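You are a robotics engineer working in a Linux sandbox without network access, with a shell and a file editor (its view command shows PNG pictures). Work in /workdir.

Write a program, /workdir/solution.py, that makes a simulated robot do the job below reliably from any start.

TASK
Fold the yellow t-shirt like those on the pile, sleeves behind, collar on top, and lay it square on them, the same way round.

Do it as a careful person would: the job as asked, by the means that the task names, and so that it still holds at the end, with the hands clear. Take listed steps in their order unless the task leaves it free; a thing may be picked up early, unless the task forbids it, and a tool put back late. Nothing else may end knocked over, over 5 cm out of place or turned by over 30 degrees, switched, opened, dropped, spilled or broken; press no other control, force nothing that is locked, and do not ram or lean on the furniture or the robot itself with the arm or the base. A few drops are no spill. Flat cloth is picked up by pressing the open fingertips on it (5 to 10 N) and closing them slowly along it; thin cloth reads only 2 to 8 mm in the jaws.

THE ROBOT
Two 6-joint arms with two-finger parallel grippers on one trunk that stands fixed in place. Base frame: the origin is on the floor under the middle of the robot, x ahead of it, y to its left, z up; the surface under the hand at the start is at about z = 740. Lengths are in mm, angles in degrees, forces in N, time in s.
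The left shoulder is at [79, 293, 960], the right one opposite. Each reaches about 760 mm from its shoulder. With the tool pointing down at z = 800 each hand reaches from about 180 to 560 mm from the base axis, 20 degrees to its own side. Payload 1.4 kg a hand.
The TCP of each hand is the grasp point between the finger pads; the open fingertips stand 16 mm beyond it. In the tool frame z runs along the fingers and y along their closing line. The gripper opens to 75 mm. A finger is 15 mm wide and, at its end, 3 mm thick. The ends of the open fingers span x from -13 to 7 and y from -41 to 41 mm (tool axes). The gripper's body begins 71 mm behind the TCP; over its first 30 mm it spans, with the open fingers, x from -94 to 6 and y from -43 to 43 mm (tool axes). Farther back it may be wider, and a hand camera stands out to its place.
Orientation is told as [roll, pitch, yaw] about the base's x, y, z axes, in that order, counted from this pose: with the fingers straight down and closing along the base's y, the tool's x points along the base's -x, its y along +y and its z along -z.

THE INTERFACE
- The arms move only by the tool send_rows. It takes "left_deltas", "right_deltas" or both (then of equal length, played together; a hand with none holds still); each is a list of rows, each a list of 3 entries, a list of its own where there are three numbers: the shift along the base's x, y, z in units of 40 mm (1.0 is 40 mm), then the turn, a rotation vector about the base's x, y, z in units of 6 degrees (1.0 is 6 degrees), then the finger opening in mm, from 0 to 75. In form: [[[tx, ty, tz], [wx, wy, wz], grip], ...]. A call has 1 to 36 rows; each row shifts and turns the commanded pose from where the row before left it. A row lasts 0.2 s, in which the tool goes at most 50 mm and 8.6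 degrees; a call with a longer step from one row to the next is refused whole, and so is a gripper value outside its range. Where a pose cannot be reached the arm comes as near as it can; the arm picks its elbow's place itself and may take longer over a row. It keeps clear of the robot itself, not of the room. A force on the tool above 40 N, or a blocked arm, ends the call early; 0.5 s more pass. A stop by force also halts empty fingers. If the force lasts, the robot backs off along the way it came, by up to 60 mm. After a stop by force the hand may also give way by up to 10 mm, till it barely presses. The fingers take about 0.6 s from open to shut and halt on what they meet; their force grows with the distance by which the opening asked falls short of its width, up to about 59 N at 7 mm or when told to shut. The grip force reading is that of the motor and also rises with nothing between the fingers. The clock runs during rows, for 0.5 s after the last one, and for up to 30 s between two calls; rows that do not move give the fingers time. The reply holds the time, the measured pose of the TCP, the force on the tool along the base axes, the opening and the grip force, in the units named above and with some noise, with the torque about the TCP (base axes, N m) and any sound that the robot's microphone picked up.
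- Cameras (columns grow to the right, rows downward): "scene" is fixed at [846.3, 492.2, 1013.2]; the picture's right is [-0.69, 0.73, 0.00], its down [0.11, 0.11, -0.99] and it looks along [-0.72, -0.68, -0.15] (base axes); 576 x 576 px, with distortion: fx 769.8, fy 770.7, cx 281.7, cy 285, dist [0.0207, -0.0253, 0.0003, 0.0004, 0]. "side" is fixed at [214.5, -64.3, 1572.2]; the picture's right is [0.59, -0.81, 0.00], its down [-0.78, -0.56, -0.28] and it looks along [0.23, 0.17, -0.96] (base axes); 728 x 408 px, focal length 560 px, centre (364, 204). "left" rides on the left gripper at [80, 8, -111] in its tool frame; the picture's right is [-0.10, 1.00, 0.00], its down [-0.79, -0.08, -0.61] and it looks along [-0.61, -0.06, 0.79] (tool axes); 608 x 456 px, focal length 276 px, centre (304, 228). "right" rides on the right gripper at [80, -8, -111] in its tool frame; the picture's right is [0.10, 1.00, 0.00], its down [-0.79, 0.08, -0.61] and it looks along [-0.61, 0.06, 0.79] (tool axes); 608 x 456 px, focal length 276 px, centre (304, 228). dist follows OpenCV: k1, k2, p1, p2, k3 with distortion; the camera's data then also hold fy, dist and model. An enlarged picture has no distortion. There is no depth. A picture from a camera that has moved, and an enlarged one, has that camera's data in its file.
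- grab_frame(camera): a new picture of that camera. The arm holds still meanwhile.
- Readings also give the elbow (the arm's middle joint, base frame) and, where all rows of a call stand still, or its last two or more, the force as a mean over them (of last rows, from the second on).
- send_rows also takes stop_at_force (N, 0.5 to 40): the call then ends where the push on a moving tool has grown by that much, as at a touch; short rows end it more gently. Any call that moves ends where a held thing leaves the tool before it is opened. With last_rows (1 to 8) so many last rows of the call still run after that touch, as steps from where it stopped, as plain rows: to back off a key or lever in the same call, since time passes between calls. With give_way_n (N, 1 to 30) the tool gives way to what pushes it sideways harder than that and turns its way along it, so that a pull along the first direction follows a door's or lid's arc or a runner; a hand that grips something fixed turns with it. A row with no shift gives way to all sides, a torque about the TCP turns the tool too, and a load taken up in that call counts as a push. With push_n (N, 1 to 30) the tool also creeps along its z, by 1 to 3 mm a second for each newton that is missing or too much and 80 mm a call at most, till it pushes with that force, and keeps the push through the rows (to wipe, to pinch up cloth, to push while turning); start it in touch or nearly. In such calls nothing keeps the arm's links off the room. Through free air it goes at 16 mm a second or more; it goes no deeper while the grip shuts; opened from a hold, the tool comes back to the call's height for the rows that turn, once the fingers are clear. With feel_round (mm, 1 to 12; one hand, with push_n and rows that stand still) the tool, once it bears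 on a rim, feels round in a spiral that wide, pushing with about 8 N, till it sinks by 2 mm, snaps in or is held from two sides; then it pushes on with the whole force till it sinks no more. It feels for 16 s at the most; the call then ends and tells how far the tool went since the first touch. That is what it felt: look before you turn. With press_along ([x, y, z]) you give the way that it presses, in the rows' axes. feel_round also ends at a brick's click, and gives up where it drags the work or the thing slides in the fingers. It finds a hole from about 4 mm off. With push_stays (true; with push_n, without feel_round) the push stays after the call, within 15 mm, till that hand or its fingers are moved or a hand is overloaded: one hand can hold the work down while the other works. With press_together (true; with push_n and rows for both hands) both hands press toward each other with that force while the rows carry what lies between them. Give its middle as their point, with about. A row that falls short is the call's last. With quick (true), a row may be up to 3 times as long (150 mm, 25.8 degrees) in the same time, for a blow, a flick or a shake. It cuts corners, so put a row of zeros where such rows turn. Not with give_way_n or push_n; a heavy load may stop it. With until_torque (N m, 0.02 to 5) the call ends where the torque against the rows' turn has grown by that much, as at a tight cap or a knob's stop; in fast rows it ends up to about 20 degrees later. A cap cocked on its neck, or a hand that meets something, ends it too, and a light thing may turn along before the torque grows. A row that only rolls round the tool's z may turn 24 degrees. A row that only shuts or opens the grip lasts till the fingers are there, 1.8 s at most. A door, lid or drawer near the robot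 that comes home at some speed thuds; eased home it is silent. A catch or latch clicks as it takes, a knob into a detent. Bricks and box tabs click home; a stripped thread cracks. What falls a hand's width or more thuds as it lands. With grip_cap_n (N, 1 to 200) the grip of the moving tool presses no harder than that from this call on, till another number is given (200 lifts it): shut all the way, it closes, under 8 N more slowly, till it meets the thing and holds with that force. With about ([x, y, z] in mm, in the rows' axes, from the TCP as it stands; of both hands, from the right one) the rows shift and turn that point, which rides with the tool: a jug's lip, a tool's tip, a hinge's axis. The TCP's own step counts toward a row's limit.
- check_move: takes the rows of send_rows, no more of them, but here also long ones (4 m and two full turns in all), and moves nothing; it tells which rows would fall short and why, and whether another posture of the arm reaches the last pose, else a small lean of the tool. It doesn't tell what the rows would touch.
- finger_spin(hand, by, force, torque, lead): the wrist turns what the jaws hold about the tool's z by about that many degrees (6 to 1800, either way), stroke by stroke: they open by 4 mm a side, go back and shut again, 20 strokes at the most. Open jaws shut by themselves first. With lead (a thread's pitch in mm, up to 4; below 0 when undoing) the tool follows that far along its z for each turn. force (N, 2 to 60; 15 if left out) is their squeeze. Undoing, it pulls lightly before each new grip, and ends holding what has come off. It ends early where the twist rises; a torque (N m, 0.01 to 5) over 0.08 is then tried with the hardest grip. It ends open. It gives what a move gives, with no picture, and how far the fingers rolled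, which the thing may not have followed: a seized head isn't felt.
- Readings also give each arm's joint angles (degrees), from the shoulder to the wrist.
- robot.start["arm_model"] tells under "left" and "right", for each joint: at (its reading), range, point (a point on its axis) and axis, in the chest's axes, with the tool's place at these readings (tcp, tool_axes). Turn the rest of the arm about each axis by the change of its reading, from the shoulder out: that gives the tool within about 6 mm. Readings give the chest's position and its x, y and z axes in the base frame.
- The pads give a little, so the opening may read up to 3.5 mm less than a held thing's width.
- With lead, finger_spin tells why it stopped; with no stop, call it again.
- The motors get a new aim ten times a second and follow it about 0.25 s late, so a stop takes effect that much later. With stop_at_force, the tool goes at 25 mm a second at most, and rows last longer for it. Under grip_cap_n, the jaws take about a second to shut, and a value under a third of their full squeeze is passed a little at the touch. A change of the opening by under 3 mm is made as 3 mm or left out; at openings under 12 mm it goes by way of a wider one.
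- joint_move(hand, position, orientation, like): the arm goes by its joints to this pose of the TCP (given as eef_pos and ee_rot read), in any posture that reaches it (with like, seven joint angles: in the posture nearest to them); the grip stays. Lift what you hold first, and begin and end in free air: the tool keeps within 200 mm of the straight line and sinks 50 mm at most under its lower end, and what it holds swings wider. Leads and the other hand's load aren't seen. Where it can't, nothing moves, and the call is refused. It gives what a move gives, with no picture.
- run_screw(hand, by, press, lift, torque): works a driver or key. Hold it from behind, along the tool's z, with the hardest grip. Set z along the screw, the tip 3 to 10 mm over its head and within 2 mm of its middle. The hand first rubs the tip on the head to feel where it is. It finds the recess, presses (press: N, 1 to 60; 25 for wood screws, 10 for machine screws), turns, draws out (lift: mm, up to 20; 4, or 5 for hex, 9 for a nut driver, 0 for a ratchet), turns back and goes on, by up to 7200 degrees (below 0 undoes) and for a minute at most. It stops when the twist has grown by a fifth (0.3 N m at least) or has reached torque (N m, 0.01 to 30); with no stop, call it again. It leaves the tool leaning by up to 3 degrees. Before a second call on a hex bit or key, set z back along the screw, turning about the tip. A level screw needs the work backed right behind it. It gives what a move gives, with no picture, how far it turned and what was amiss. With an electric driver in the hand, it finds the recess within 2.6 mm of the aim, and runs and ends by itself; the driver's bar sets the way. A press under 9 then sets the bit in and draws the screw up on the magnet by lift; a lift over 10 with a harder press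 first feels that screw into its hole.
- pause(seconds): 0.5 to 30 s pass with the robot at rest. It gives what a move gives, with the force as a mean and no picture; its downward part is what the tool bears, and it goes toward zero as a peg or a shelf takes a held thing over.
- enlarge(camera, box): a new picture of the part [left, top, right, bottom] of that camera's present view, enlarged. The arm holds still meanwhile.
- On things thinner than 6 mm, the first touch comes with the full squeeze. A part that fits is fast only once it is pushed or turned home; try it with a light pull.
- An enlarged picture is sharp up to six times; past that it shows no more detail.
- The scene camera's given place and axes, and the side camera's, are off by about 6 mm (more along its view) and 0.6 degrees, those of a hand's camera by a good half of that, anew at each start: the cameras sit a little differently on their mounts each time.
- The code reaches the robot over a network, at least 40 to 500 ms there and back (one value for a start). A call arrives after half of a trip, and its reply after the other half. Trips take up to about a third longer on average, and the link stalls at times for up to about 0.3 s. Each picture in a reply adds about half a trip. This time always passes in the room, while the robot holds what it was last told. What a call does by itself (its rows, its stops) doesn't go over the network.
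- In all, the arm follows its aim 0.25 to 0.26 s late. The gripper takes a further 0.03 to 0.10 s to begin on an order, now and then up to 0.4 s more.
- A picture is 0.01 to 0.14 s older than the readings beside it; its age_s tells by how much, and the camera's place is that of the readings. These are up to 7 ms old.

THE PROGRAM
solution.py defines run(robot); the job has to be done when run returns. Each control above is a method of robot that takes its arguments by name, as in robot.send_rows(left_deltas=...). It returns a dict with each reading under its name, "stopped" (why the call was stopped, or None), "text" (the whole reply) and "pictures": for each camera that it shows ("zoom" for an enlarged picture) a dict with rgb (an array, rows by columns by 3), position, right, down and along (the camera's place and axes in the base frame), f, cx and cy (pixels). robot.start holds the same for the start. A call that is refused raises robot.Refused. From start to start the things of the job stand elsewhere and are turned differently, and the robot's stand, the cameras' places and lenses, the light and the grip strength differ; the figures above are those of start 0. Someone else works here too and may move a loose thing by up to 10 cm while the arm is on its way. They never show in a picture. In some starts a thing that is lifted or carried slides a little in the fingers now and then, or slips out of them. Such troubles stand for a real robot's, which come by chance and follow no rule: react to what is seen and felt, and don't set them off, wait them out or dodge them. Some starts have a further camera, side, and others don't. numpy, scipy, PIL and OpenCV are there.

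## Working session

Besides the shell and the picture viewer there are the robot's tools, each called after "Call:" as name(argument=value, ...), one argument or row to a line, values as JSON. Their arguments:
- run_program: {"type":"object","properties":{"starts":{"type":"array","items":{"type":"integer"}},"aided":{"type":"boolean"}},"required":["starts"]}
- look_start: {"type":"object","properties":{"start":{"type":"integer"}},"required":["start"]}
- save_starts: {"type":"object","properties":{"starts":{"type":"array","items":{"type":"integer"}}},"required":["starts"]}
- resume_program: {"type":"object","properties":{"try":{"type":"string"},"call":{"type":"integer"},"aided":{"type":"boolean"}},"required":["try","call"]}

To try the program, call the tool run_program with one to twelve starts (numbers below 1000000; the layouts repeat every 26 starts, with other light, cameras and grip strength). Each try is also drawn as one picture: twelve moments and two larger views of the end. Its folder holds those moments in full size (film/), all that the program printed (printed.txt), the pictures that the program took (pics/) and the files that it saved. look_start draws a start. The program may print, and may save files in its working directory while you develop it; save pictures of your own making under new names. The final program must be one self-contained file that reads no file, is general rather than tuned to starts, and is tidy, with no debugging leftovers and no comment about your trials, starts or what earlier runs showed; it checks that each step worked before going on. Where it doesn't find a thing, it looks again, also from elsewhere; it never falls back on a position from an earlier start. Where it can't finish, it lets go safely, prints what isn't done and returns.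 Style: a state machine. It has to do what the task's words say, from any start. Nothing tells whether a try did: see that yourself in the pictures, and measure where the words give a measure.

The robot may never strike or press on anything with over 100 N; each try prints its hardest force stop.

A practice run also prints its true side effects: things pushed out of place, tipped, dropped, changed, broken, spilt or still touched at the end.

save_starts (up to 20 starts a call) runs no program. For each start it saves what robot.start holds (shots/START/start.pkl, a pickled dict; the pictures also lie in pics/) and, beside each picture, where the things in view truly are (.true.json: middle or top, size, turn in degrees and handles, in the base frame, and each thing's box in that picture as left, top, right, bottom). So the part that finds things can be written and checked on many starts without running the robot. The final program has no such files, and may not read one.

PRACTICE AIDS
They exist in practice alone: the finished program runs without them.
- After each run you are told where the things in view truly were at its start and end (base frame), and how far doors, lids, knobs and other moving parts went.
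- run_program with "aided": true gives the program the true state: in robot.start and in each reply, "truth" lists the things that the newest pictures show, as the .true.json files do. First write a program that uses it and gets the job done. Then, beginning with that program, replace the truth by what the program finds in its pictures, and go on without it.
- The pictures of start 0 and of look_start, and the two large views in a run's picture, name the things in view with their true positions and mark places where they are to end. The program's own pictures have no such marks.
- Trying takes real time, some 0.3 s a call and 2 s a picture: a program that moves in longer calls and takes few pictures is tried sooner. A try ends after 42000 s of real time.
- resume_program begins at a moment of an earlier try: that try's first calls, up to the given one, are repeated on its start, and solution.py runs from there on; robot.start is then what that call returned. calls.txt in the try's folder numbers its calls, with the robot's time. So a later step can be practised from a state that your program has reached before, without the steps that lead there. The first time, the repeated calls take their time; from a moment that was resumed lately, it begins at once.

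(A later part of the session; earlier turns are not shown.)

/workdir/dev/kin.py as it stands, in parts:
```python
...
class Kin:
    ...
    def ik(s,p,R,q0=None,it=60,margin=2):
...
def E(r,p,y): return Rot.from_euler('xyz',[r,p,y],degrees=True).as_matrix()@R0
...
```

```bash
cd /workdir; cat $(ls -d runs/*_start0 | tail -1)/out.txt
```

```text
150 756 [0, 0, 0] row2 the arm would meet the robot's x=172
150 756 [0, 10, 0] row2 the arm would meet the robot's x=164
150 756 [0, 20, 0] row2 the arm would meet the robot's x=156
150 756 [0, -15, 0] row2 the arm would meet the robot's x=294
150 756 [0, 0, -45] row2 the arm would meet the robot's x=212
150 756 [0, 0, -90] row2 the arm would meet the robot's x=228
150 756 [0, 0, 45] row2 the arm would meet the robot's x=211
150 756 [0, 0, 80] row2 the arm would meet the robot's x=225
150 756 [0, 0, -135] row2 the arm would meet the robot's x=275
150 780 [0, 0, 0] row2 the arm would meet the robot's x=172
150 780 [0, 10, 0] row2 the arm would meet the robot's x=169
150 780 [0, 20, 0] row2 the arm would meet the robot's x=165
150 780 [0, -15, 0] row2 the arm would meet the robot's x=280
150 780 [0, 0, -45] row2 the arm would meet the robot's x=212
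150 780 [0, 0, -90] row2 the arm would meet the robot's x=228
150 780 [0, 0, 45] row2 the arm would meet the robot's x=211
150 780 [0, 0, 80] row2 the arm would meet the robot's x=225
150 780 [0, 0, -135] row2 the arm would meet the robot's x=275
150 820 [0, 0, 0] row2 the arm would meet the robot's x=170
150 820 [0, 10, 0] row2 the arm would meet the robot's x=174
150 820 [0, 20, 0] row2 the arm would meet the robot's x=176
150 820 [0, -15, 0] row2 the arm would meet the robot's x=182
150 820 [0, 0, -45] row2 the arm would meet the robot's x=207
150 820 [0, 0, -90] row2 the arm would meet the robot's x=219
150 820 [0, 0, 45] row2 the arm would meet the robot's x=207
150 820 [0, 0, 80] row2 the arm would meet the robot's x=217
150 820 [0, 0, -135] row2 the arm would meet the robot's x=244
150 870 [0, 0, 0] row2 the arm would meet the robot's x=172
150 870 [0, 10, 0] row2 the arm would meet the robot's x=174
150 870 [0, 20, 0] row2 the arm would meet the robot's x=176
150 870 [0, -15, 0] row2 the arm would meet the robot's x=169
150 870 [0, 0, -45] row2 the arm would meet the robot's x=197
150 870 [0, 0, -90] row2 the arm would meet the robot's x=205
150 870 [0, 0, 45] row2 the arm would meet the robot's x=197
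150 870 [0, 0, 80] row2 the arm would meet the robot's x=204
150 870 [0, 0, -135] row2 the arm would meet the robot's x=198
-100 left hand would fall short: row 3 (row 3: the arm would meet the robot's body; short by 90.0 mm and 0.0 degrees; no clear posture reaches the last pose from here)
0 left hand would fall short: row 3 (row 3: the arm would meet the robot's body; short by 90.0 mm and 0.0 degrees; no clear posture reaches the last pose from here)
300 left hand would fall short: row 3 (row 3: the arm would meet the robot's body; short by 126.0 mm and 0.0 degrees; no clear posture reaches the last pose from here)
meet 0 left hand would fall short: row 2 (row 2: the arm would meet the other arm; short by 71.0 mm and 0.0 degrees; another posture of the arm reaches the last pose)
right hand would fall short: row 2 (row 2: the arm would meet the other arm; short by 81.0 mm and 0.0 degrees; another posture of the arm reaches the last pose)
meet 45 every row is in reach
meet -45 left hand would fall short: row 2 (row 2: the arm would meet the other arm; short by 38.0 mm and 0.0 degrees; another posture of the arm reaches the last pose)
right hand would fall short: row 2 (row 2: the arm would meet the other arm; short by 40.0 mm and 0.0 degrees; another posture of the arm reaches the last pose)
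meet 90 left hand would fall short: row 2 (row 2: the arm would meet the other arm; short by 128.0 mm and 0.0 degrees; no clear posture reaches the last pose from here; it does with the tool turned by [-15.0, 0.0, 0.0] degrees about the base axes)
right hand would fall short: row 2 (row 2: the arm would meet the other arm; short by 119.0 mm and 0.0 degrees; another posture of the arm reaches the last pose)
meet -90 left hand would fall short: row 2 (row 2: joint 6 at its end (1 is at the shoulder); short by 102.0 mm and 0.0 degrees; no clear posture reaches the last pose from here; it does with the tool turned by [-21.0, 21.0, 0.0] degrees about the base axes)
right hand would fall short: row 2 (row 2: joint 6 at its end (1 is at the shoulder); short by 100.0 mm and 0.0 degrees; no clear posture reaches the last pose from here; it does with the tool turned by [21.0, 21.0, 0.0] degrees about the base axes)
fold 560 0 left hand would fall short: row 4 (row 4: the arm would meet the other arm; short by 6.0 mm and 0.0 degrees; another posture of the arm reaches the last pose)
fold 560 60 left hand would fall short: row 4 (row 4: the arm would meet the other arm; short by 81.0 mm and 7.0 degrees; another posture of the arm reaches the last pose)
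right hand would fall short: row 2 (row 2: the arm can't take that pose from this posture; short by 11.0 mm and 0.0 degrees; no clear posture reaches the last pose from here; it does with the tool turned by [-8.0, -13.0, 0.0] degrees about the base axes)
fold 560 90 left hand would fall short: row 4 (row 4: the arm would meet the other arm; short by 169.0 mm and 14.0 degrees; another posture of the arm reaches the last pose)
right hand would fall short: row 2 (row 2: the arm can't take that pose from this posture; short by 12.0 mm and 0.0 degrees; another posture of the arm reaches the last pose)
fold 620 0 left hand would fall short: row 4 (row 4: the arm would meet the other arm; short by 91.0 mm and 8.0 degrees; another posture of the arm reaches the last pose)
right hand would fall short: row 2, 3 (row 2: the arm can't take that pose from this posture; short by 20.0 mm and 0.0 degrees; another posture of the arm reaches the last pose)
fold 620 60 left hand would fall short: row 4 (row 4: the arm would meet the other arm; short by 170.0 mm and 14.0 degrees; another posture of the arm reaches the last pose)
right hand would fall short: row 2, 3 (row 2: the arm can't take that pose from this posture; short by 47.0 mm and 0.0 degrees; no clear posture reaches the last pose from here; it does with the tool turned by [8.0, 13.0, 0.0] degrees about the base axes)
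fold 620 90 left hand would fall short: row 3, 4 (row 3: the arm would meet the other arm; short by 56.0 mm and 3.0 degrees; another posture of the arm reaches the last pose)
right hand would fall short: row 2, 3 (row 2: the arm can't take that pose from this posture; short by 43.0 mm and 0.0 degrees; no clear posture reaches the last pose from here; it does with the tool turned by [11.0, 11.0, 0.0] degrees about the base axes)
```

```bash
cd /workdir; cat > solution.py <<'E'
import numpy as np, time, os, sys, json, pickle
sys.path.insert(0,'/workdir/dev')
from kin import *
def run(robot):
    st=robot.start;S={'r':st}; log=[];moves=[]
    K={h:Kin(st,h) for h in('left','right')}
    cmd={h:[np.array(st[h+'_eef_pos']),E(*st[h+'_ee_rot'])] for h in K}
    out=open('out.txt','w')
    def go(T,speed=35,**kw):
        n=1;D={};old={h:list(cmd[h]) for h in K}
        for h,(p,e,g) in T.items():
            R=E(*e);q,err=K[h].ik(np.array(p,float),R,margin=3)
            if err>1: print('infeasible',h,p,e,file=out);return False
        for h,(p,e,g) in T.items():
            R=E(*e)
            d=np.array(p)-cmd[h][0]; w=Rot.from_matrix(R@cmd[h][1].T).as_rotvec(degrees=True)
            n=max(n,int(np.ceil(max(np.linalg.norm(d)/speed,np.linalg.norm(w)/7)))); D[h]=(d,w,g)
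            cmd[h]=[np.array(p,float),R]
        r=robot.send_rows(**{h+'_deltas':[[(d/n/40).tolist(),(w/n/6).tolist(),g]]*n for h,(d,w,g) in D.items()},**kw)
        moves.append(dict(old=old,cmd={h:list(cmd[h]) for h in K},r={k:v for k,v in r.items() if k!='pictures'},kw=kw,n=n))
        S['r']=r
        for h in T: print(h,T[h],kw,'->',r[h+'_eef_pos'],r[h+'_ee_rot'],r[h+'_ft_force'],r['stopped'],r['clock'],[k for k in r if 'reach' in k],file=out)
        return True
    def pic(c):
        r=robot.grab_frame(camera=c)
        log.append(dict(cam=c,pic=r['pictures'][c],r={k:v for k,v in S['r'].items() if k not in('pictures',)}))
    t=st['truth'][0];y0=float(np.clip(t['centre'][1],-40,60))
    poses=[([290,150,1015],[0,0,0],3),([360,130,1000],[0,0,-20],3),([430,170,960],[0,0,-40],3),([400,210,980],[0,0,-80],3),([330,200,900],[0,0,-60],3),
           ([270,150,880],[0,0,0],3),([250,170,830],[0,0,0],3),([330,150,900],[0,0,30],3),([480,200,900],[0,-5,0],3),([560,230,900],[0,-20,0],3),([590,160,900],[0,-32,0],3),([500,170,930],[0,-10,-30],3),([480,200,930],[15,-10,-70],3),([300,300,1010],[0,0,-20],3)]
    for p,e,g in poses:
        if go({'left':([p[0],p[1]+y0,p[2]],e,g),'right':([p[0],-p[1]+y0,p[2]],[-e[0],e[1],-e[2]],g)}):
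            pic('left');pic('right')
    go({'left':([300,300,900],[0,0,0],30),'right':([300,-250,950],[0,0,0],30)})
    for d in ([5,0,0],[5,0,0],[-5,0,0],[-5,0,0],[-5,0,0],[0,5,0],[0,5,0],[0,-5,0],[0,-5,0],[0,-5,0],[0,0,5],[0,0,5],[0,0,5],[0,0,5],[0,0,-5],[0,0,-5],[0,0,-5],[0,0,-5]):
        go({h:((cmd[h][0]+d).tolist(),[0,0,0],30) for h in K})
    for x,y,p in ((260,400,0),(450,440,0),(600,440,-20)):
        go({'left':([x,y,800],[0,p,0],30)})
        go({'left':([x,y,762],[0,p,0],30)})
        for z in (754,746,738,730): go({'left':([x,y,z],[0,p,0],30)})
        go({'left':([x,y,800],[0,p,0],30)})
    pickle.dump(dict(log=log,start=robot.start,moves=moves),open('log.pkl','wb'))
E
```

```text
(no output)
```

Call:
run_program(
  starts=[1,3,7,8,13,20,23,24],
  aided=true,
)

```text
start 1: the program ran to its end; ended at 57 s after 73 calls; force stops 0; side effects: none; picture: runs/007_start1/film.png
truly, at the start (base frame, mm): yellow t-shirt middle [446.0, 55.0, 742.0], its own corners (two of the hem, then the upper outer ends) [[226.0, -126.0, 742.0], [204.0, 206.0, 742.0], [544.0, 315.0, 743.0], [577.0, -189.0, 743.0]], the middle of its top edge [648.0, 69.0, 742.0], 100% lying open; folded yellow t-shirt middle [297.0, -369.0, 792.0], turned -99.0 degrees; folded yellow t-shirt middle [299.0, -382.0, 771.0], turned -98.0 degrees; folded yellow t-shirt middle [305.0, -378.0, 750.0], turned -101.0 degrees
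truly, at the end (base frame, mm): yellow t-shirt middle [446.0, 55.0, 742.0], its own corners (two of the hem, then the upper outer ends) [[226.0, -126.0, 742.0], [204.0, 206.0, 742.0], [544.0, 315.0, 743.0], [577.0, -189.0, 743.0]], the middle of its top edge [648.0, 69.0, 742.0], 100% lying open; sealed bead pot middle [760.0, 550.0, 779.0], turned 90.0 degrees; folded yellow t-shirt middle [297.0, -369.0, 792.0], turned -99.0 degrees; folded yellow t-shirt middle [299.0, -382.0, 771.0], turned -98.0 degrees; folded yellow t-shirt middle [305.0, -378.0, 750.0], turned -101.0 degrees; sealed bead pot middle [940.0, 450.0, 779.0], turned 90.0 degrees; sealed bead pot middle [960.0, 540.0, 779.0], turned 90.0 degrees

start 3: the program ran to its end; ended at 74 s after 76 calls; force stops 0; side effects: none; picture: runs/007_start3/film.png
truly, at the start (base frame, mm): yellow t-shirt middle [415.0, -22.0, 742.0], its own corners (two of the hem, then the upper outer ends) [[170.0, -168.0, 742.0], [198.0, 164.0, 742.0], [551.0, 220.0, 743.0], [508.0, -283.0, 743.0]], the middle of its top edge [617.0, -38.0, 742.0], 100% lying open; folded yellow t-shirt middle [382.0, -492.0, 792.0], turned -72.0 degrees; folded yellow t-shirt middle [388.0, -497.0, 771.0], turned -71.0 degrees; folded yellow t-shirt middle [391.0, -488.0, 750.0], turned -73.0 degrees
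truly, at the end (base frame, mm): yellow t-shirt middle [415.0, -22.0, 742.0], its own corners (two of the hem, then the upper outer ends) [[170.0, -168.0, 742.0], [198.0, 164.0, 742.0], [551.0, 220.0, 743.0], [508.0, -283.0, 743.0]], the middle of its top edge [617.0, -38.0, 742.0], 100% lying open; sealed bead pot middle [760.0, 400.0, 779.0], turned 90.0 degrees; folded yellow t-shirt middle [382.0, -492.0, 792.0], turned -72.0 degrees; folded yellow t-shirt middle [388.0, -497.0, 771.0], turned -71.0 degrees; folded yellow t-shirt middle [391.0, -488.0, 750.0], turned -73.0 degrees; sealed bead pot middle [960.0, 390.0, 779.0], turned 90.0 degrees; sealed bead pot middle [940.0, 300.0, 779.0], turned 90.0 degrees

start 7: the program ran to its end; ended at 57 s after 76 calls; force stops 0; side effects: none; picture: runs/007_start7/film.png
truly, at the start (base frame, mm): yellow t-shirt middle [489.0, -36.0, 742.0], its own corners (two of the hem, then the upper outer ends) [[241.0, -177.0, 742.0], [276.0, 154.0, 742.0], [630.0, 203.0, 743.0], [577.0, -299.0, 743.0]], the middle of its top edge [691.0, -57.0, 742.0], 100% lying open; folded yellow t-shirt middle [344.0, -413.0, 792.0], turned -75.0 degrees; folded yellow t-shirt middle [351.0, -417.0, 771.0], turned -74.0 degrees; folded yellow t-shirt middle [355.0, -407.0, 750.0], turned -77.0 degrees
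truly, at the end (base frame, mm): yellow t-shirt middle [489.0, -36.0, 742.0], its own corners (two of the hem, then the upper outer ends) [[241.0, -177.0, 742.0], [276.0, 154.0, 742.0], [630.0, 203.0, 743.0], [577.0, -299.0, 743.0]], the middle of its top edge [691.0, -57.0, 742.0], 100% lying open; sealed bead pot middle [810.0, 400.0, 779.0], turned 90.0 degrees; folded yellow t-shirt middle [344.0, -413.0, 792.0], turned -75.0 degrees; folded yellow t-shirt middle [351.0, -417.0, 771.0], turned -74.0 degrees; folded yellow t-shirt middle [355.0, -407.0, 750.0], turned -77.0 degrees; sealed bead pot middle [1010.0, 390.0, 779.0], turned 90.0 degrees; sealed bead pot middle [990.0, 300.0, 779.0], turned 90.0 degrees

start 8: the program ran to its end; ended at 69 s after 73 calls; force stops 0; side effects: none; picture: runs/007_start8/film.png
truly, at the start (base frame, mm): yellow t-shirt middle [476.0, 73.0, 742.0], its own corners (two of the hem, then the upper outer ends) [[313.0, -161.0, 742.0], [202.0, 153.0, 742.0], [500.0, 349.0, 743.0], [668.0, -127.0, 743.0]], the middle of its top edge [667.0, 141.0, 742.0], 100% lying open; folded yellow t-shirt middle [367.0, -401.0, 792.0], turned -103.0 degrees; folded yellow t-shirt middle [368.0, -414.0, 771.0], turned -102.0 degrees; folded yellow t-shirt middle [374.0, -408.0, 750.0], turned -105.0 degrees
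truly, at the end (base frame, mm): yellow t-shirt middle [476.0, 73.0, 742.0], its own corners (two of the hem, then the upper outer ends) [[313.0, -161.0, 742.0], [202.0, 153.0, 742.0], [500.0, 349.0, 743.0], [668.0, -127.0, 743.0]], the middle of its top edge [667.0, 141.0, 742.0], 100% lying open; sealed bead pot middle [760.0, 500.0, 779.0], turned 90.0 degrees; folded yellow t-shirt middle [367.0, -401.0, 792.0], turned -103.0 degrees; folded yellow t-shirt middle [368.0, -414.0, 771.0], turned -102.0 degrees; folded yellow t-shirt middle [374.0, -408.0, 750.0], turned -105.0 degrees; sealed bead pot middle [940.0, 400.0, 779.0], turned 90.0 degrees; sealed bead pot middle [960.0, 490.0, 779.0], turned 90.0 degrees

start 13: the program ran to its end; ended at 70 s after 73 calls; force stops 0; side effects: none; picture: runs/007_start13/film.png
truly, at the start (base frame, mm): yellow t-shirt middle [487.0, 62.0, 742.0], its own corners (two of the hem, then the upper outer ends) [[233.0, -67.0, 742.0], [284.0, 262.0, 742.0], [640.0, 294.0, 743.0], [561.0, -205.0, 743.0]], the middle of its top edge [687.0, 31.0, 742.0], 100% lying open; folded yellow t-shirt middle [371.0, -384.0, 792.0], turned -90.0 degrees; folded yellow t-shirt middle [377.0, -390.0, 771.0], turned -88.0 degrees; folded yellow t-shirt middle [380.0, -386.0, 750.0], turned -91.0 degrees
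truly, at the end (base frame, mm): yellow t-shirt middle [487.0, 62.0, 742.0], its own corners (two of the hem, then the upper outer ends) [[233.0, -67.0, 742.0], [284.0, 262.0, 742.0], [640.0, 294.0, 743.0], [561.0, -205.0, 743.0]], the middle of its top edge [687.0, 31.0, 742.0], 100% lying open; folded yellow t-shirt middle [371.0, -384.0, 792.0], turned -90.0 degrees; sealed bead pot middle [810.0, 500.0, 779.0], turned 90.0 degrees; folded yellow t-shirt middle [377.0, -390.0, 771.0], turned -88.0 degrees; folded yellow t-shirt middle [380.0, -386.0, 750.0], turned -91.0 degrees; sealed bead pot middle [990.0, 400.0, 779.0], turned 90.0 degrees; sealed bead pot middle [1010.0, 490.0, 779.0], turned 90.0 degrees

start 20: the program ran to its end; ended at 71 s after 76 calls; force stops 0; side effects: none; picture: runs/007_start20/film.png
truly, at the start (base frame, mm): yellow t-shirt middle [455.0, 21.0, 742.0], its own corners (two of the hem, then the upper outer ends) [[230.0, -153.0, 742.0], [218.0, 180.0, 742.0], [561.0, 278.0, 743.0], [579.0, -227.0, 743.0]], the middle of its top edge [658.0, 29.0, 742.0], 100% lying open; folded yellow t-shirt middle [406.0, -447.0, 792.0], turned -90.0 degrees
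truly, at the end (base frame, mm): yellow t-shirt middle [455.0, 21.0, 742.0], its own corners (two of the hem, then the upper outer ends) [[230.0, -153.0, 742.0], [218.0, 180.0, 742.0], [561.0, 278.0, 743.0], [579.0, -227.0, 743.0]], the middle of its top edge [658.0, 29.0, 742.0], 100% lying open; sealed bead pot middle [810.0, 450.0, 779.0], turned 90.0 degrees; folded yellow t-shirt middle [406.0, -447.0, 792.0], turned -90.0 degrees; folded yellow t-shirt middle [412.0, -454.0, 771.0], turned -89.0 degrees; folded yellow t-shirt middle [415.0, -449.0, 750.0], turned -92.0 degrees; sealed bead pot middle [990.0, 350.0, 779.0], turned 90.0 degrees; sealed bead pot middle [1010.0, 440.0, 779.0], turned 90.0 degrees

start 23: the program ran to its end; ended at 73 s after 73 calls; force stops 0; side effects: none; picture: runs/007_start23/film.png
truly, at the start (base frame, mm): yellow t-shirt middle [487.0, -98.0, 742.0], its own corners (two of the hem, then the upper outer ends) [[237.0, -235.0, 742.0], [277.0, 95.0, 742.0], [631.0, 139.0, 743.0], [571.0, -362.0, 743.0]], the middle of its top edge [688.0, -122.0, 742.0], 100% lying open; folded yellow t-shirt middle [507.0, -489.0, 792.0], turned -118.0 degrees; folded yellow t-shirt middle [504.0, -492.0, 771.0], turned -117.0 degrees; folded yellow t-shirt middle [512.0, -490.0, 750.0], turned -120.0 degrees
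truly, at the end (base frame, mm): yellow t-shirt middle [487.0, -98.0, 742.0], its own corners (two of the hem, then the upper outer ends) [[237.0, -235.0, 742.0], [277.0, 95.0, 742.0], [631.0, 139.0, 743.0], [571.0, -362.0, 743.0]], the middle of its top edge [688.0, -122.0, 742.0], 100% lying open; sealed bead pot middle [810.0, 350.0, 779.0], turned 90.0 degrees; folded yellow t-shirt middle [507.0, -489.0, 792.0], turned -118.0 degrees; folded yellow t-shirt middle [504.0, -492.0, 771.0], turned -117.0 degrees; folded yellow t-shirt middle [512.0, -490.0, 750.0], turned -120.0 degrees; sealed bead pot middle [1010.0, 340.0, 779.0], turned 90.0 degrees; sealed bead pot middle [990.0, 250.0, 779.0], turned 90.0 degrees

start 24: the program ran to its end; ended at 66 s after 73 calls; force stops 0; side effects: none; picture: runs/007_start24/film.png
truly, at the start (base frame, mm): yellow t-shirt middle [505.0, 106.0, 742.0], its own corners (two of the hem, then the upper outer ends) [[291.0, -83.0, 742.0], [258.0, 248.0, 742.0], [594.0, 368.0, 743.0], [644.0, -134.0, 743.0]], the middle of its top edge [707.0, 126.0, 742.0], 100% lying open; folded yellow t-shirt middle [475.0, -348.0, 792.0], turned -101.0 degrees; folded yellow t-shirt middle [477.0, -363.0, 771.0], turned -100.0 degrees; folded yellow t-shirt middle [483.0, -356.0, 750.0], turned -102.0 degrees
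truly, at the end (base frame, mm): yellow t-shirt middle [505.0, 106.0, 742.0], its own corners (two of the hem, then the upper outer ends) [[291.0, -83.0, 742.0], [258.0, 248.0, 742.0], [594.0, 368.0, 743.0], [644.0, -134.0, 743.0]], the middle of its top edge [707.0, 126.0, 742.0], 100% lying open; sealed bead pot middle [810.0, 500.0, 779.0], turned 90.0 degrees; folded yellow t-shirt middle [475.0, -348.0, 792.0], turned -101.0 degrees; folded yellow t-shirt middle [477.0, -363.0, 771.0], turned -100.0 degrees; folded yellow t-shirt middle [483.0, -356.0, 750.0], turned -102.0 degrees; sealed bead pot middle [990.0, 400.0, 779.0], turned 90.0 degrees; sealed bead pot middle [1010.0, 490.0, 779.0], turned 90.0 degrees
```

```bash
cd /workdir; cat runs/007_start1/out.txt; tail -21 runs/007_start8/out.txt
```

```text
infeasible right [290, -95.0, 1015] [0, 0, 0]
infeasible right [360, -75.0, 1000] [0, 0, 20]
infeasible right [430, -115.0, 960] [0, 0, 40]
left ([400, 265.0, 980], [0, 0, -80], 3) {} -> [397.0, 268.2, 980.1] [0.5, 0.3, -78.0] [-4.8, 1.0, -2.7] None 3.1 []
right ([400, -155.0, 980], [0, 0, 80], 3) {} -> [396.8, -152.5, 982.7] [-0.3, -0.6, 78.3] [-4.2, -1.5, -2.1] None 3.1 []
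left ([330, 255.0, 900], [0, 0, -60], 3) {} -> [326.5, 258.9, 898.3] [-1.3, 1.9, -61.2] [3.2, -0.4, -0.1] None 4.8 []
right ([330, -145.0, 900], [0, 0, 60], 3) {} -> [329.2, -147.5, 896.4] [1.3, 1.7, 61.3] [2.6, 1.6, 0.1] None 4.8 []
left ([270, 205.0, 880], [0, 0, 0], 3) {} -> [269.0, 210.7, 879.0] [0.7, 1.1, -2.3] [2.9, -0.5, 0.5] None 7.3 []
right ([270, -95.0, 880], [0, 0, 0], 3) {} -> [270.0, -95.4, 877.4] [-0.4, 1.3, 2.7] [2.9, 2.3, -0.2] None 7.3 []
left ([250, 225.0, 830], [0, 0, 0], 3) {} -> [242.6, 227.3, 833.8] [0.9, 1.8, 0.7] [0.3, -0.1, 0.2] None 8.5 []
right ([250, -115.0, 830], [0, 0, 0], 3) {} -> [242.8, -116.7, 830.9] [-1.4, 2.3, 0.0] [0.6, 1.2, 0.3] None 8.5 []
left ([330, 205.0, 900], [0, 0, 30], 3) {} -> [330.6, 206.0, 897.9] [-1.3, -2.0, 27.5] [-3.4, 0.1, 0.0] None 10.2 []
right ([330, -95.0, 900], [0, 0, -30], 3) {} -> [330.4, -91.1, 902.9] [1.9, -0.8, -27.5] [-2.9, -2.3, 0.5] None 10.2 []
left ([480, 255.0, 900], [0, -5, 0], 3) {} -> [482.3, 251.1, 905.3] [-0.6, -7.3, 2.6] [-3.3, 0.2, -1.0] None 12.0 []
right ([480, -145.0, 900], [0, -5, 0], 3) {} -> [484.8, -136.7, 905.2] [1.7, -6.8, -3.0] [-3.8, -1.1, -1.5] None 12.0 []
left ([560, 285.0, 900], [0, -20, 0], 3) {} -> [549.2, 281.0, 904.9] [-0.3, -18.2, 0.7] [-5.2, 0.1, -1.3] None 13.3 []
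right ([560, -175.0, 900], [0, -20, 0], 3) {} -> [551.9, -171.6, 905.5] [0.7, -18.1, -0.9] [-5.2, -2.0, -1.8] None 13.3 []
left ([590, 215.0, 900], [0, -32, 0], 3) {} -> [582.6, 212.7, 889.4] [-0.1, -28.8, -1.6] [5.6, -1.7, 0.9] None 14.7 []
right ([590, -105.0, 900], [0, -32, 0], 3) {} -> [585.3, -103.7, 911.7] [0.8, -31.2, 1.0] [-3.8, -1.3, 0.1] None 14.7 []
left ([500, 225.0, 930], [0, -10, -30], 3) {} -> [501.1, 225.7, 911.7] [0.1, -9.1, -27.8] [-1.8, 0.0, -2.0] None 16.6 []
right ([500, -115.0, 930], [0, -10, 30], 3) {} -> [510.0, -116.3, 935.9] [-0.9, -12.5, 27.5] [-6.5, -2.3, -2.0] None 16.6 []
left ([480, 255.0, 930], [15, -10, -70], 3) {} -> [475.8, 254.5, 922.5] [12.4, -9.9, -67.9] [3.9, -0.4, 0.3] None 18.7 []
right ([480, -145.0, 930], [-15, -10, 70], 3) {} -> [477.8, -145.5, 922.1] [-12.8, -9.5, 68.0] [3.7, 1.2, 0.8] None 18.7 []
left ([300, 355.0, 1010], [0, 0, -20], 3) {} -> [310.5, 355.4, 1006.3] [0.3, -1.3, -21.7] [2.2, -0.5, 0.5] None 21.1 []
right ([300, -245.0, 1010], [0, 0, 20], 3) {} -> [310.3, -244.9, 1010.6] [-1.1, -1.4, 22.3] [1.5, 0.4, 2.1] None 21.1 []
left ([300, 300, 900], [0, 0, 0], 30) {} -> [293.7, 302.4, 906.2] [-0.5, 1.1, -2.4] [-0.2, -0.1, 0.3] None 22.6 []
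right ([300, -250, 950], [0, 0, 0], 30) {} -> [297.5, -251.1, 952.8] [-0.8, 1.3, 2.3] [1.8, 0.6, 0.5] None 22.6 []
left ([305.0, 300.0, 900.0], [0, 0, 0], 30) {} -> [300.8, 300.2, 901.4] [-0.4, 0.0, -0.2] [-1.0, 1.1, 0.1] None 23.4 []
right ([305.0, -250.0, 950.0], [0, 0, 0], 30) {} -> [301.7, -250.0, 951.0] [-0.6, 0.3, 0.9] [-0.3, 0.5, -0.7] None 23.4 []
left ([310.0, 300.0, 900.0], [0, 0, 0], 30) {} -> [300.5, 300.3, 897.7] [-0.5, 0.9, -0.1] [-3.2, 0.8, 0.0] None 24.2 []
right ([310.0, -250.0, 950.0], [0, 0, 0], 30) {} -> [302.3, -250.5, 949.3] [-0.7, 0.7, 0.7] [-3.3, -0.8, -1.2] None 24.2 []
left ([305.0, 300.0, 900.0], [0, 0, 0], 30) {} -> [301.6, 300.3, 898.5] [-0.5, 0.7, 0.0] [0.2, 1.7, -0.5] None 24.9 []
right ([305.0, -250.0, 950.0], [0, 0, 0], 30) {} -> [303.0, -250.4, 949.8] [-0.7, 0.6, 0.7] [-0.1, 0.3, -0.5] None 24.9 []
left ([300.0, 300.0, 900.0], [0, 0, 0], 30) {} -> [301.1, 300.4, 898.3] [-0.5, 0.7, 0.0] [3.2, 0.6, 0.8] None 25.7 []
right ([300.0, -250.0, 950.0], [0, 0, 0], 30) {} -> [302.5, -250.2, 949.8] [-0.7, 0.6, 0.7] [3.6, 0.6, 1.5] None 25.7 []
left ([295.0, 300.0, 900.0], [0, 0, 0], 30) {} -> [295.7, 300.0, 898.4] [-0.5, 0.8, 0.0] [2.7, 0.0, 1.1] None 26.5 []
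right ([295.0, -250.0, 950.0], [0, 0, 0], 30) {} -> [297.7, -250.7, 949.8] [-0.7, 0.6, 0.6] [3.6, 0.6, 0.5] None 26.5 []
left ([295.0, 305.0, 900.0], [0, 0, 0], 30) {} -> [295.4, 301.3, 898.0] [-0.4, 0.9, 0.2] [3.4, -1.2, 0.8] None 27.3 []
right ([295.0, -245.0, 950.0], [0, 0, 0], 30) {} -> [296.8, -247.4, 950.2] [-0.7, 0.6, 0.3] [2.9, -0.3, 0.6] None 27.3 []
left ([295.0, 310.0, 900.0], [0, 0, 0], 30) {} -> [295.1, 305.6, 898.0] [-0.4, 0.9, 0.6] [2.1, -0.6, -0.4] None 28.0 []
right ([295.0, -240.0, 950.0], [0, 0, 0], 30) {} -> [296.5, -243.0, 950.0] [-0.7, 0.5, 0.4] [1.5, 0.7, 1.0] None 28.0 []
left ([295.0, 305.0, 900.0], [0, 0, 0], 30) {} -> [295.0, 304.8, 898.1] [-0.5, 0.9, 0.1] [3.6, 1.3, 0.6] None 28.8 []
right ([295.0, -245.0, 950.0], [0, 0, 0], 30) {} -> [296.7, -244.4, 949.8] [-0.7, 0.5, 0.0] [2.4, 0.1, 1.2] None 28.8 []
left ([295.0, 300.0, 900.0], [0, 0, 0], 30) {} -> [294.8, 300.2, 898.3] [-0.5, 0.9, -0.2] [2.8, 0.9, 0.7] None 29.6 []
right ([295.0, -250.0, 950.0], [0, 0, 0], 30) {} -> [297.1, -248.6, 949.9] [-0.7, 0.5, -0.5] [2.5, 1.5, 0.5] None 29.6 []
left ([295.0, 295.0, 900.0], [0, 0, 0], 30) {} -> [294.8, 295.9, 898.3] [-0.5, 0.9, -0.3] [2.4, 0.2, 1.0] None 30.3 []
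right ([295.0, -255.0, 950.0], [0, 0, 0], 30) {} -> [296.7, -253.5, 950.2] [-0.7, 0.5, -0.5] [2.4, 2.0, 1.3] None 30.3 []
left ([295.0, 295.0, 905.0], [0, 0, 0], 30) {} -> [294.5, 295.5, 898.9] [-0.5, 0.8, -0.1] [2.0, -0.1, -0.5] None 31.1 []
right ([295.0, -255.0, 955.0], [0, 0, 0], 30) {} -> [296.1, -254.2, 950.3] [-0.7, 0.6, -0.3] [0.5, 1.0, -0.7] None 31.1 []
left ([295.0, 295.0, 910.0], [0, 0, 0], 30) {} -> [291.8, 295.5, 901.2] [-0.4, 1.2, -0.1] [0.5, 0.5, -2.1] None 31.9 []
right ([295.0, -255.0, 960.0], [0, 0, 0], 30) {} -> [293.5, -254.7, 951.8] [-0.8, 1.2, -0.3] [-0.2, -0.4, -2.3] None 31.9 []
left ([295.0, 295.0, 915.0], [0, 0, 0], 30) {} -> [291.6, 295.5, 905.6] [-0.4, 1.3, -0.1] [0.4, 1.0, -1.9] None 32.6 []
right ([295.0, -255.0, 965.0], [0, 0, 0], 30) {} -> [293.5, -254.8, 956.3] [-0.8, 1.2, -0.3] [-0.7, 0.3, -2.4] None 32.6 []
left ([295.0, 295.0, 920.0], [0, 0, 0], 30) {} -> [291.6, 295.5, 910.9] [-0.4, 1.3, -0.1] [0.5, 0.6, -1.5] None 33.4 []
right ([295.0, -255.0, 970.0], [0, 0, 0], 30) {} -> [293.6, -254.6, 961.8] [-0.8, 1.2, -0.3] [-0.7, 0.3, -1.5] None 33.4 []
left ([295.0, 295.0, 915.0], [0, 0, 0], 30) {} -> [291.7, 295.5, 911.3] [-0.4, 1.3, -0.1] [0.4, 0.6, -1.0] None 34.2 []
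right ([295.0, -255.0, 965.0], [0, 0, 0], 30) {} -> [293.3, -254.7, 961.9] [-0.8, 1.3, -0.3] [1.1, 1.1, -0.6] None 34.2 []
left ([295.0, 295.0, 910.0], [0, 0, 0], 30) {} -> [294.1, 295.5, 910.7] [-0.5, 0.7, -0.1] [1.2, 0.4, 1.3] None 34.9 []
right ([295.0, -255.0, 960.0], [0, 0, 0], 30) {} -> [295.6, -254.2, 961.0] [-0.7, 0.6, -0.3] [2.7, 1.3, 1.2] None 34.9 []
left ([295.0, 295.0, 905.0], [0, 0, 0], 30) {} -> [295.3, 295.1, 907.7] [-0.5, 0.2, -0.1] [1.2, 0.7, 0.1] None 35.7 []
right ([295.0, -255.0, 955.0], [0, 0, 0], 30) {} -> [295.9, -254.3, 956.4] [-0.7, 0.5, -0.3] [1.5, 0.4, 1.4] None 35.7 []
left ([295.0, 295.0, 900.0], [0, 0, 0], 30) {} -> [295.7, 295.0, 904.1] [-0.5, -0.1, -0.1] [1.1, 1.1, 0.5] None 36.5 []
right ([295.0, -255.0, 950.0], [0, 0, 0], 30) {} -> [296.0, -254.1, 951.8] [-0.7, 0.4, -0.3] [0.8, 0.3, 1.8] None 36.5 []
left ([260, 400, 800], [0, 0, 0], 30) {} -> [259.0, 393.1, 807.4] [-0.5, 0.7, 1.7] [-0.1, 0.4, 1.8] None 38.0 []
left ([260, 400, 762], [0, 0, 0], 30) {} -> [258.9, 395.5, 768.2] [-0.5, 0.7, 0.4] [0.7, -0.6, 0.3] None 39.0 []
left ([260, 400, 754], [0, 0, 0], 30) {} -> [263.0, 397.4, 758.8] [-0.1, -0.3, 0.4] [0.6, -0.5, 1.6] None 39.8 []
left ([260, 400, 746], [0, 0, 0], 30) {} -> [264.4, 398.7, 755.5] [0.1, -0.7, 0.4] [0.4, -1.6, 9.2] None 40.6 []
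left ([260, 400, 738], [0, 0, 0], 30) {} -> [264.4, 398.7, 755.3] [0.1, -0.7, 0.4] [-0.3, -2.2, 12.1] None 41.3 ['left hand out of reach, approached as far as the arm can']
left ([260, 400, 730], [0, 0, 0], 30) {} -> [264.4, 398.7, 755.3] [0.1, -0.7, 0.4] [-0.3, -1.5, 12.2] None 42.1 ['left hand out of reach, approached as far as the arm can']
left ([260, 400, 800], [0, 0, 0], 30) {} -> [267.2, 400.2, 805.9] [0.5, -1.8, 0.4] [-0.2, -1.2, -0.5] None 43.1 []
left ([450, 440, 800], [0, 0, 0], 30) {} -> [452.0, 442.6, 815.4] [0.3, -1.5, -0.2] [-5.4, -1.8, 0.7] None 45.0 []
left ([450, 440, 762], [0, 0, 0], 30) {} -> [451.0, 442.3, 786.8] [-0.1, -0.4, -0.1] [0.4, 0.6, 1.2] None 46.0 []
left ([450, 440, 754], [0, 0, 0], 30) {} -> [454.2, 443.5, 780.0] [0.2, -1.2, -0.1] [1.2, 0.9, 0.9] None 46.8 []
left ([450, 440, 746], [0, 0, 0], 30) {} -> [453.5, 443.2, 771.5] [0.1, -1.1, -0.1] [0.1, 0.8, 2.0] None 47.5 []
left ([450, 440, 738], [0, 0, 0], 30) {} -> [454.0, 443.3, 764.0] [0.1, -1.1, -0.1] [-0.6, 1.6, 1.8] None 48.3 []
left ([450, 440, 730], [0, 0, 0], 30) {} -> [454.5, 443.5, 756.4] [0.1, -1.1, -0.1] [0.4, 0.1, 1.9] None 49.1 []
left ([450, 440, 800], [0, 0, 0], 30) {} -> [448.8, 441.8, 795.9] [-0.4, 0.4, 0.0] [-0.2, -0.2, -0.4] None 50.0 []
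left ([600, 440, 800], [0, -20, 0], 30) {} -> [595.5, 446.4, 822.4] [1.1, -19.9, -0.7] [-5.5, -2.4, 0.0] None 51.6 []
left ([600, 440, 762], [0, -20, 0], 30) {} -> [596.5, 445.4, 789.0] [0.8, -19.9, -0.3] [0.9, 1.5, 0.0] None 52.6 []
left ([600, 440, 754], [0, -20, 0], 30) {} -> [602.7, 447.3, 785.7] [1.2, -21.3, -0.4] [0.8, 1.6, 0.6] None 53.3 []
left ([600, 440, 746], [0, -20, 0], 30) {} -> [602.4, 447.3, 776.0] [1.2, -21.1, -0.4] [0.2, 0.6, 1.4] None 54.1 []
left ([600, 440, 738], [0, -20, 0], 30) {} -> [601.5, 446.8, 768.6] [1.2, -21.1, -0.4] [-0.5, 0.4, 1.0] None 54.9 []
left ([600, 440, 730], [0, -20, 0], 30) {} -> [601.3, 446.9, 758.0] [1.1, -20.8, -0.4] [0.1, -0.3, 1.2] None 55.8 []
left ([600, 440, 800], [0, -20, 0], 30) {} -> [599.2, 445.8, 789.1] [0.6, -19.4, -0.2] [-1.2, -0.3, -1.0] None 56.8 []
left ([260, 400, 800], [0, 0, 0], 30) {} -> [258.5, 399.1, 805.5] [0.0, 0.5, 1.3] [0.0, 0.0, 1.4] None 47.8 []
left ([260, 400, 762], [0, 0, 0], 30) {} -> [258.6, 400.5, 767.5] [-0.1, 0.6, 0.0] [0.4, -0.1, 1.2] None 48.9 []
left ([260, 400, 754], [0, 0, 0], 30) {} -> [262.7, 402.2, 758.5] [0.3, -0.4, 0.0] [-0.5, -0.3, 2.3] None 49.9 []
left ([260, 400, 746], [0, 0, 0], 30) {} -> [264.4, 402.3, 755.0] [0.4, -0.6, -0.1] [-0.3, 0.9, 10.5] None 50.8 []
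left ([260, 400, 738], [0, 0, 0], 30) {} -> [264.3, 402.5, 754.9] [0.5, -0.6, -0.1] [0.1, 0.6, 11.5] None 51.7 ['left hand out of reach, approached as far as the arm can']
left ([260, 400, 730], [0, 0, 0], 30) {} -> [264.3, 402.6, 754.9] [0.5, -0.6, -0.1] [-0.3, 0.1, 11.0] None 52.6 ['left hand out of reach, approached as far as the arm can']
left ([260, 400, 800], [0, 0, 0], 30) {} -> [266.4, 403.1, 806.7] [0.9, -1.6, 0.0] [-0.1, -0.9, -0.8] None 53.8 []
left ([450, 440, 800], [0, 0, 0], 30) {} -> [456.3, 446.4, 817.8] [1.1, -2.7, -0.4] [-2.6, -0.7, 0.5] None 55.7 []
left ([450, 440, 762], [0, 0, 0], 30) {} -> [450.2, 444.4, 786.8] [0.3, -0.4, -0.2] [-0.2, 0.6, 1.5] None 56.8 []
left ([450, 440, 754], [0, 0, 0], 30) {} -> [453.8, 445.4, 779.7] [0.5, -1.1, -0.1] [0.0, 0.8, 1.7] None 57.7 []
left ([450, 440, 746], [0, 0, 0], 30) {} -> [454.5, 445.1, 772.3] [0.5, -1.1, -0.1] [-0.5, 1.1, 1.1] None 58.7 []
left ([450, 440, 738], [0, 0, 0], 30) {} -> [454.8, 445.3, 763.0] [0.5, -1.1, -0.1] [0.6, 1.2, 0.7] None 59.6 []
left ([450, 440, 730], [0, 0, 0], 30) {} -> [454.8, 445.3, 755.6] [0.5, -1.1, -0.1] [0.2, 0.8, 0.9] None 60.5 []
left ([450, 440, 800], [0, 0, 0], 30) {} -> [449.9, 443.5, 801.7] [0.1, 0.2, -0.1] [-0.1, 0.4, -0.4] None 61.6 []
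left ([600, 440, 800], [0, -20, 0], 30) {} -> [600.3, 447.1, 822.1] [0.9, -20.8, -0.2] [-7.7, -1.9, 0.7] None 63.4 []
left ([600, 440, 762], [0, -20, 0], 30) {} -> [599.0, 444.6, 789.2] [0.5, -20.0, 0.0] [-0.7, 1.3, 0.9] None 64.6 []
left ([600, 440, 754], [0, -20, 0], 30) {} -> [604.7, 446.2, 786.5] [0.9, -21.3, -0.1] [0.2, 0.8, 1.5] None 65.5 []
left ([600, 440, 746], [0, -20, 0], 30) {} -> [604.2, 446.2, 776.8] [0.8, -21.1, -0.1] [0.5, 1.6, 0.0] None 66.4 []
left ([600, 440, 738], [0, -20, 0], 30) {} -> [605.3, 446.4, 770.0] [0.8, -21.2, -0.1] [1.1, 0.8, 1.7] None 67.3 []
left ([600, 440, 730], [0, -20, 0], 30) {} -> [605.6, 446.5, 762.7] [0.8, -21.2, -0.1] [1.3, 1.5, 1.7] None 68.2 []
left ([600, 440, 800], [0, -20, 0], 30) {} -> [599.6, 444.6, 793.3] [0.3, -19.4, 0.1] [-0.4, 0.4, -1.0] None 69.4 []
```

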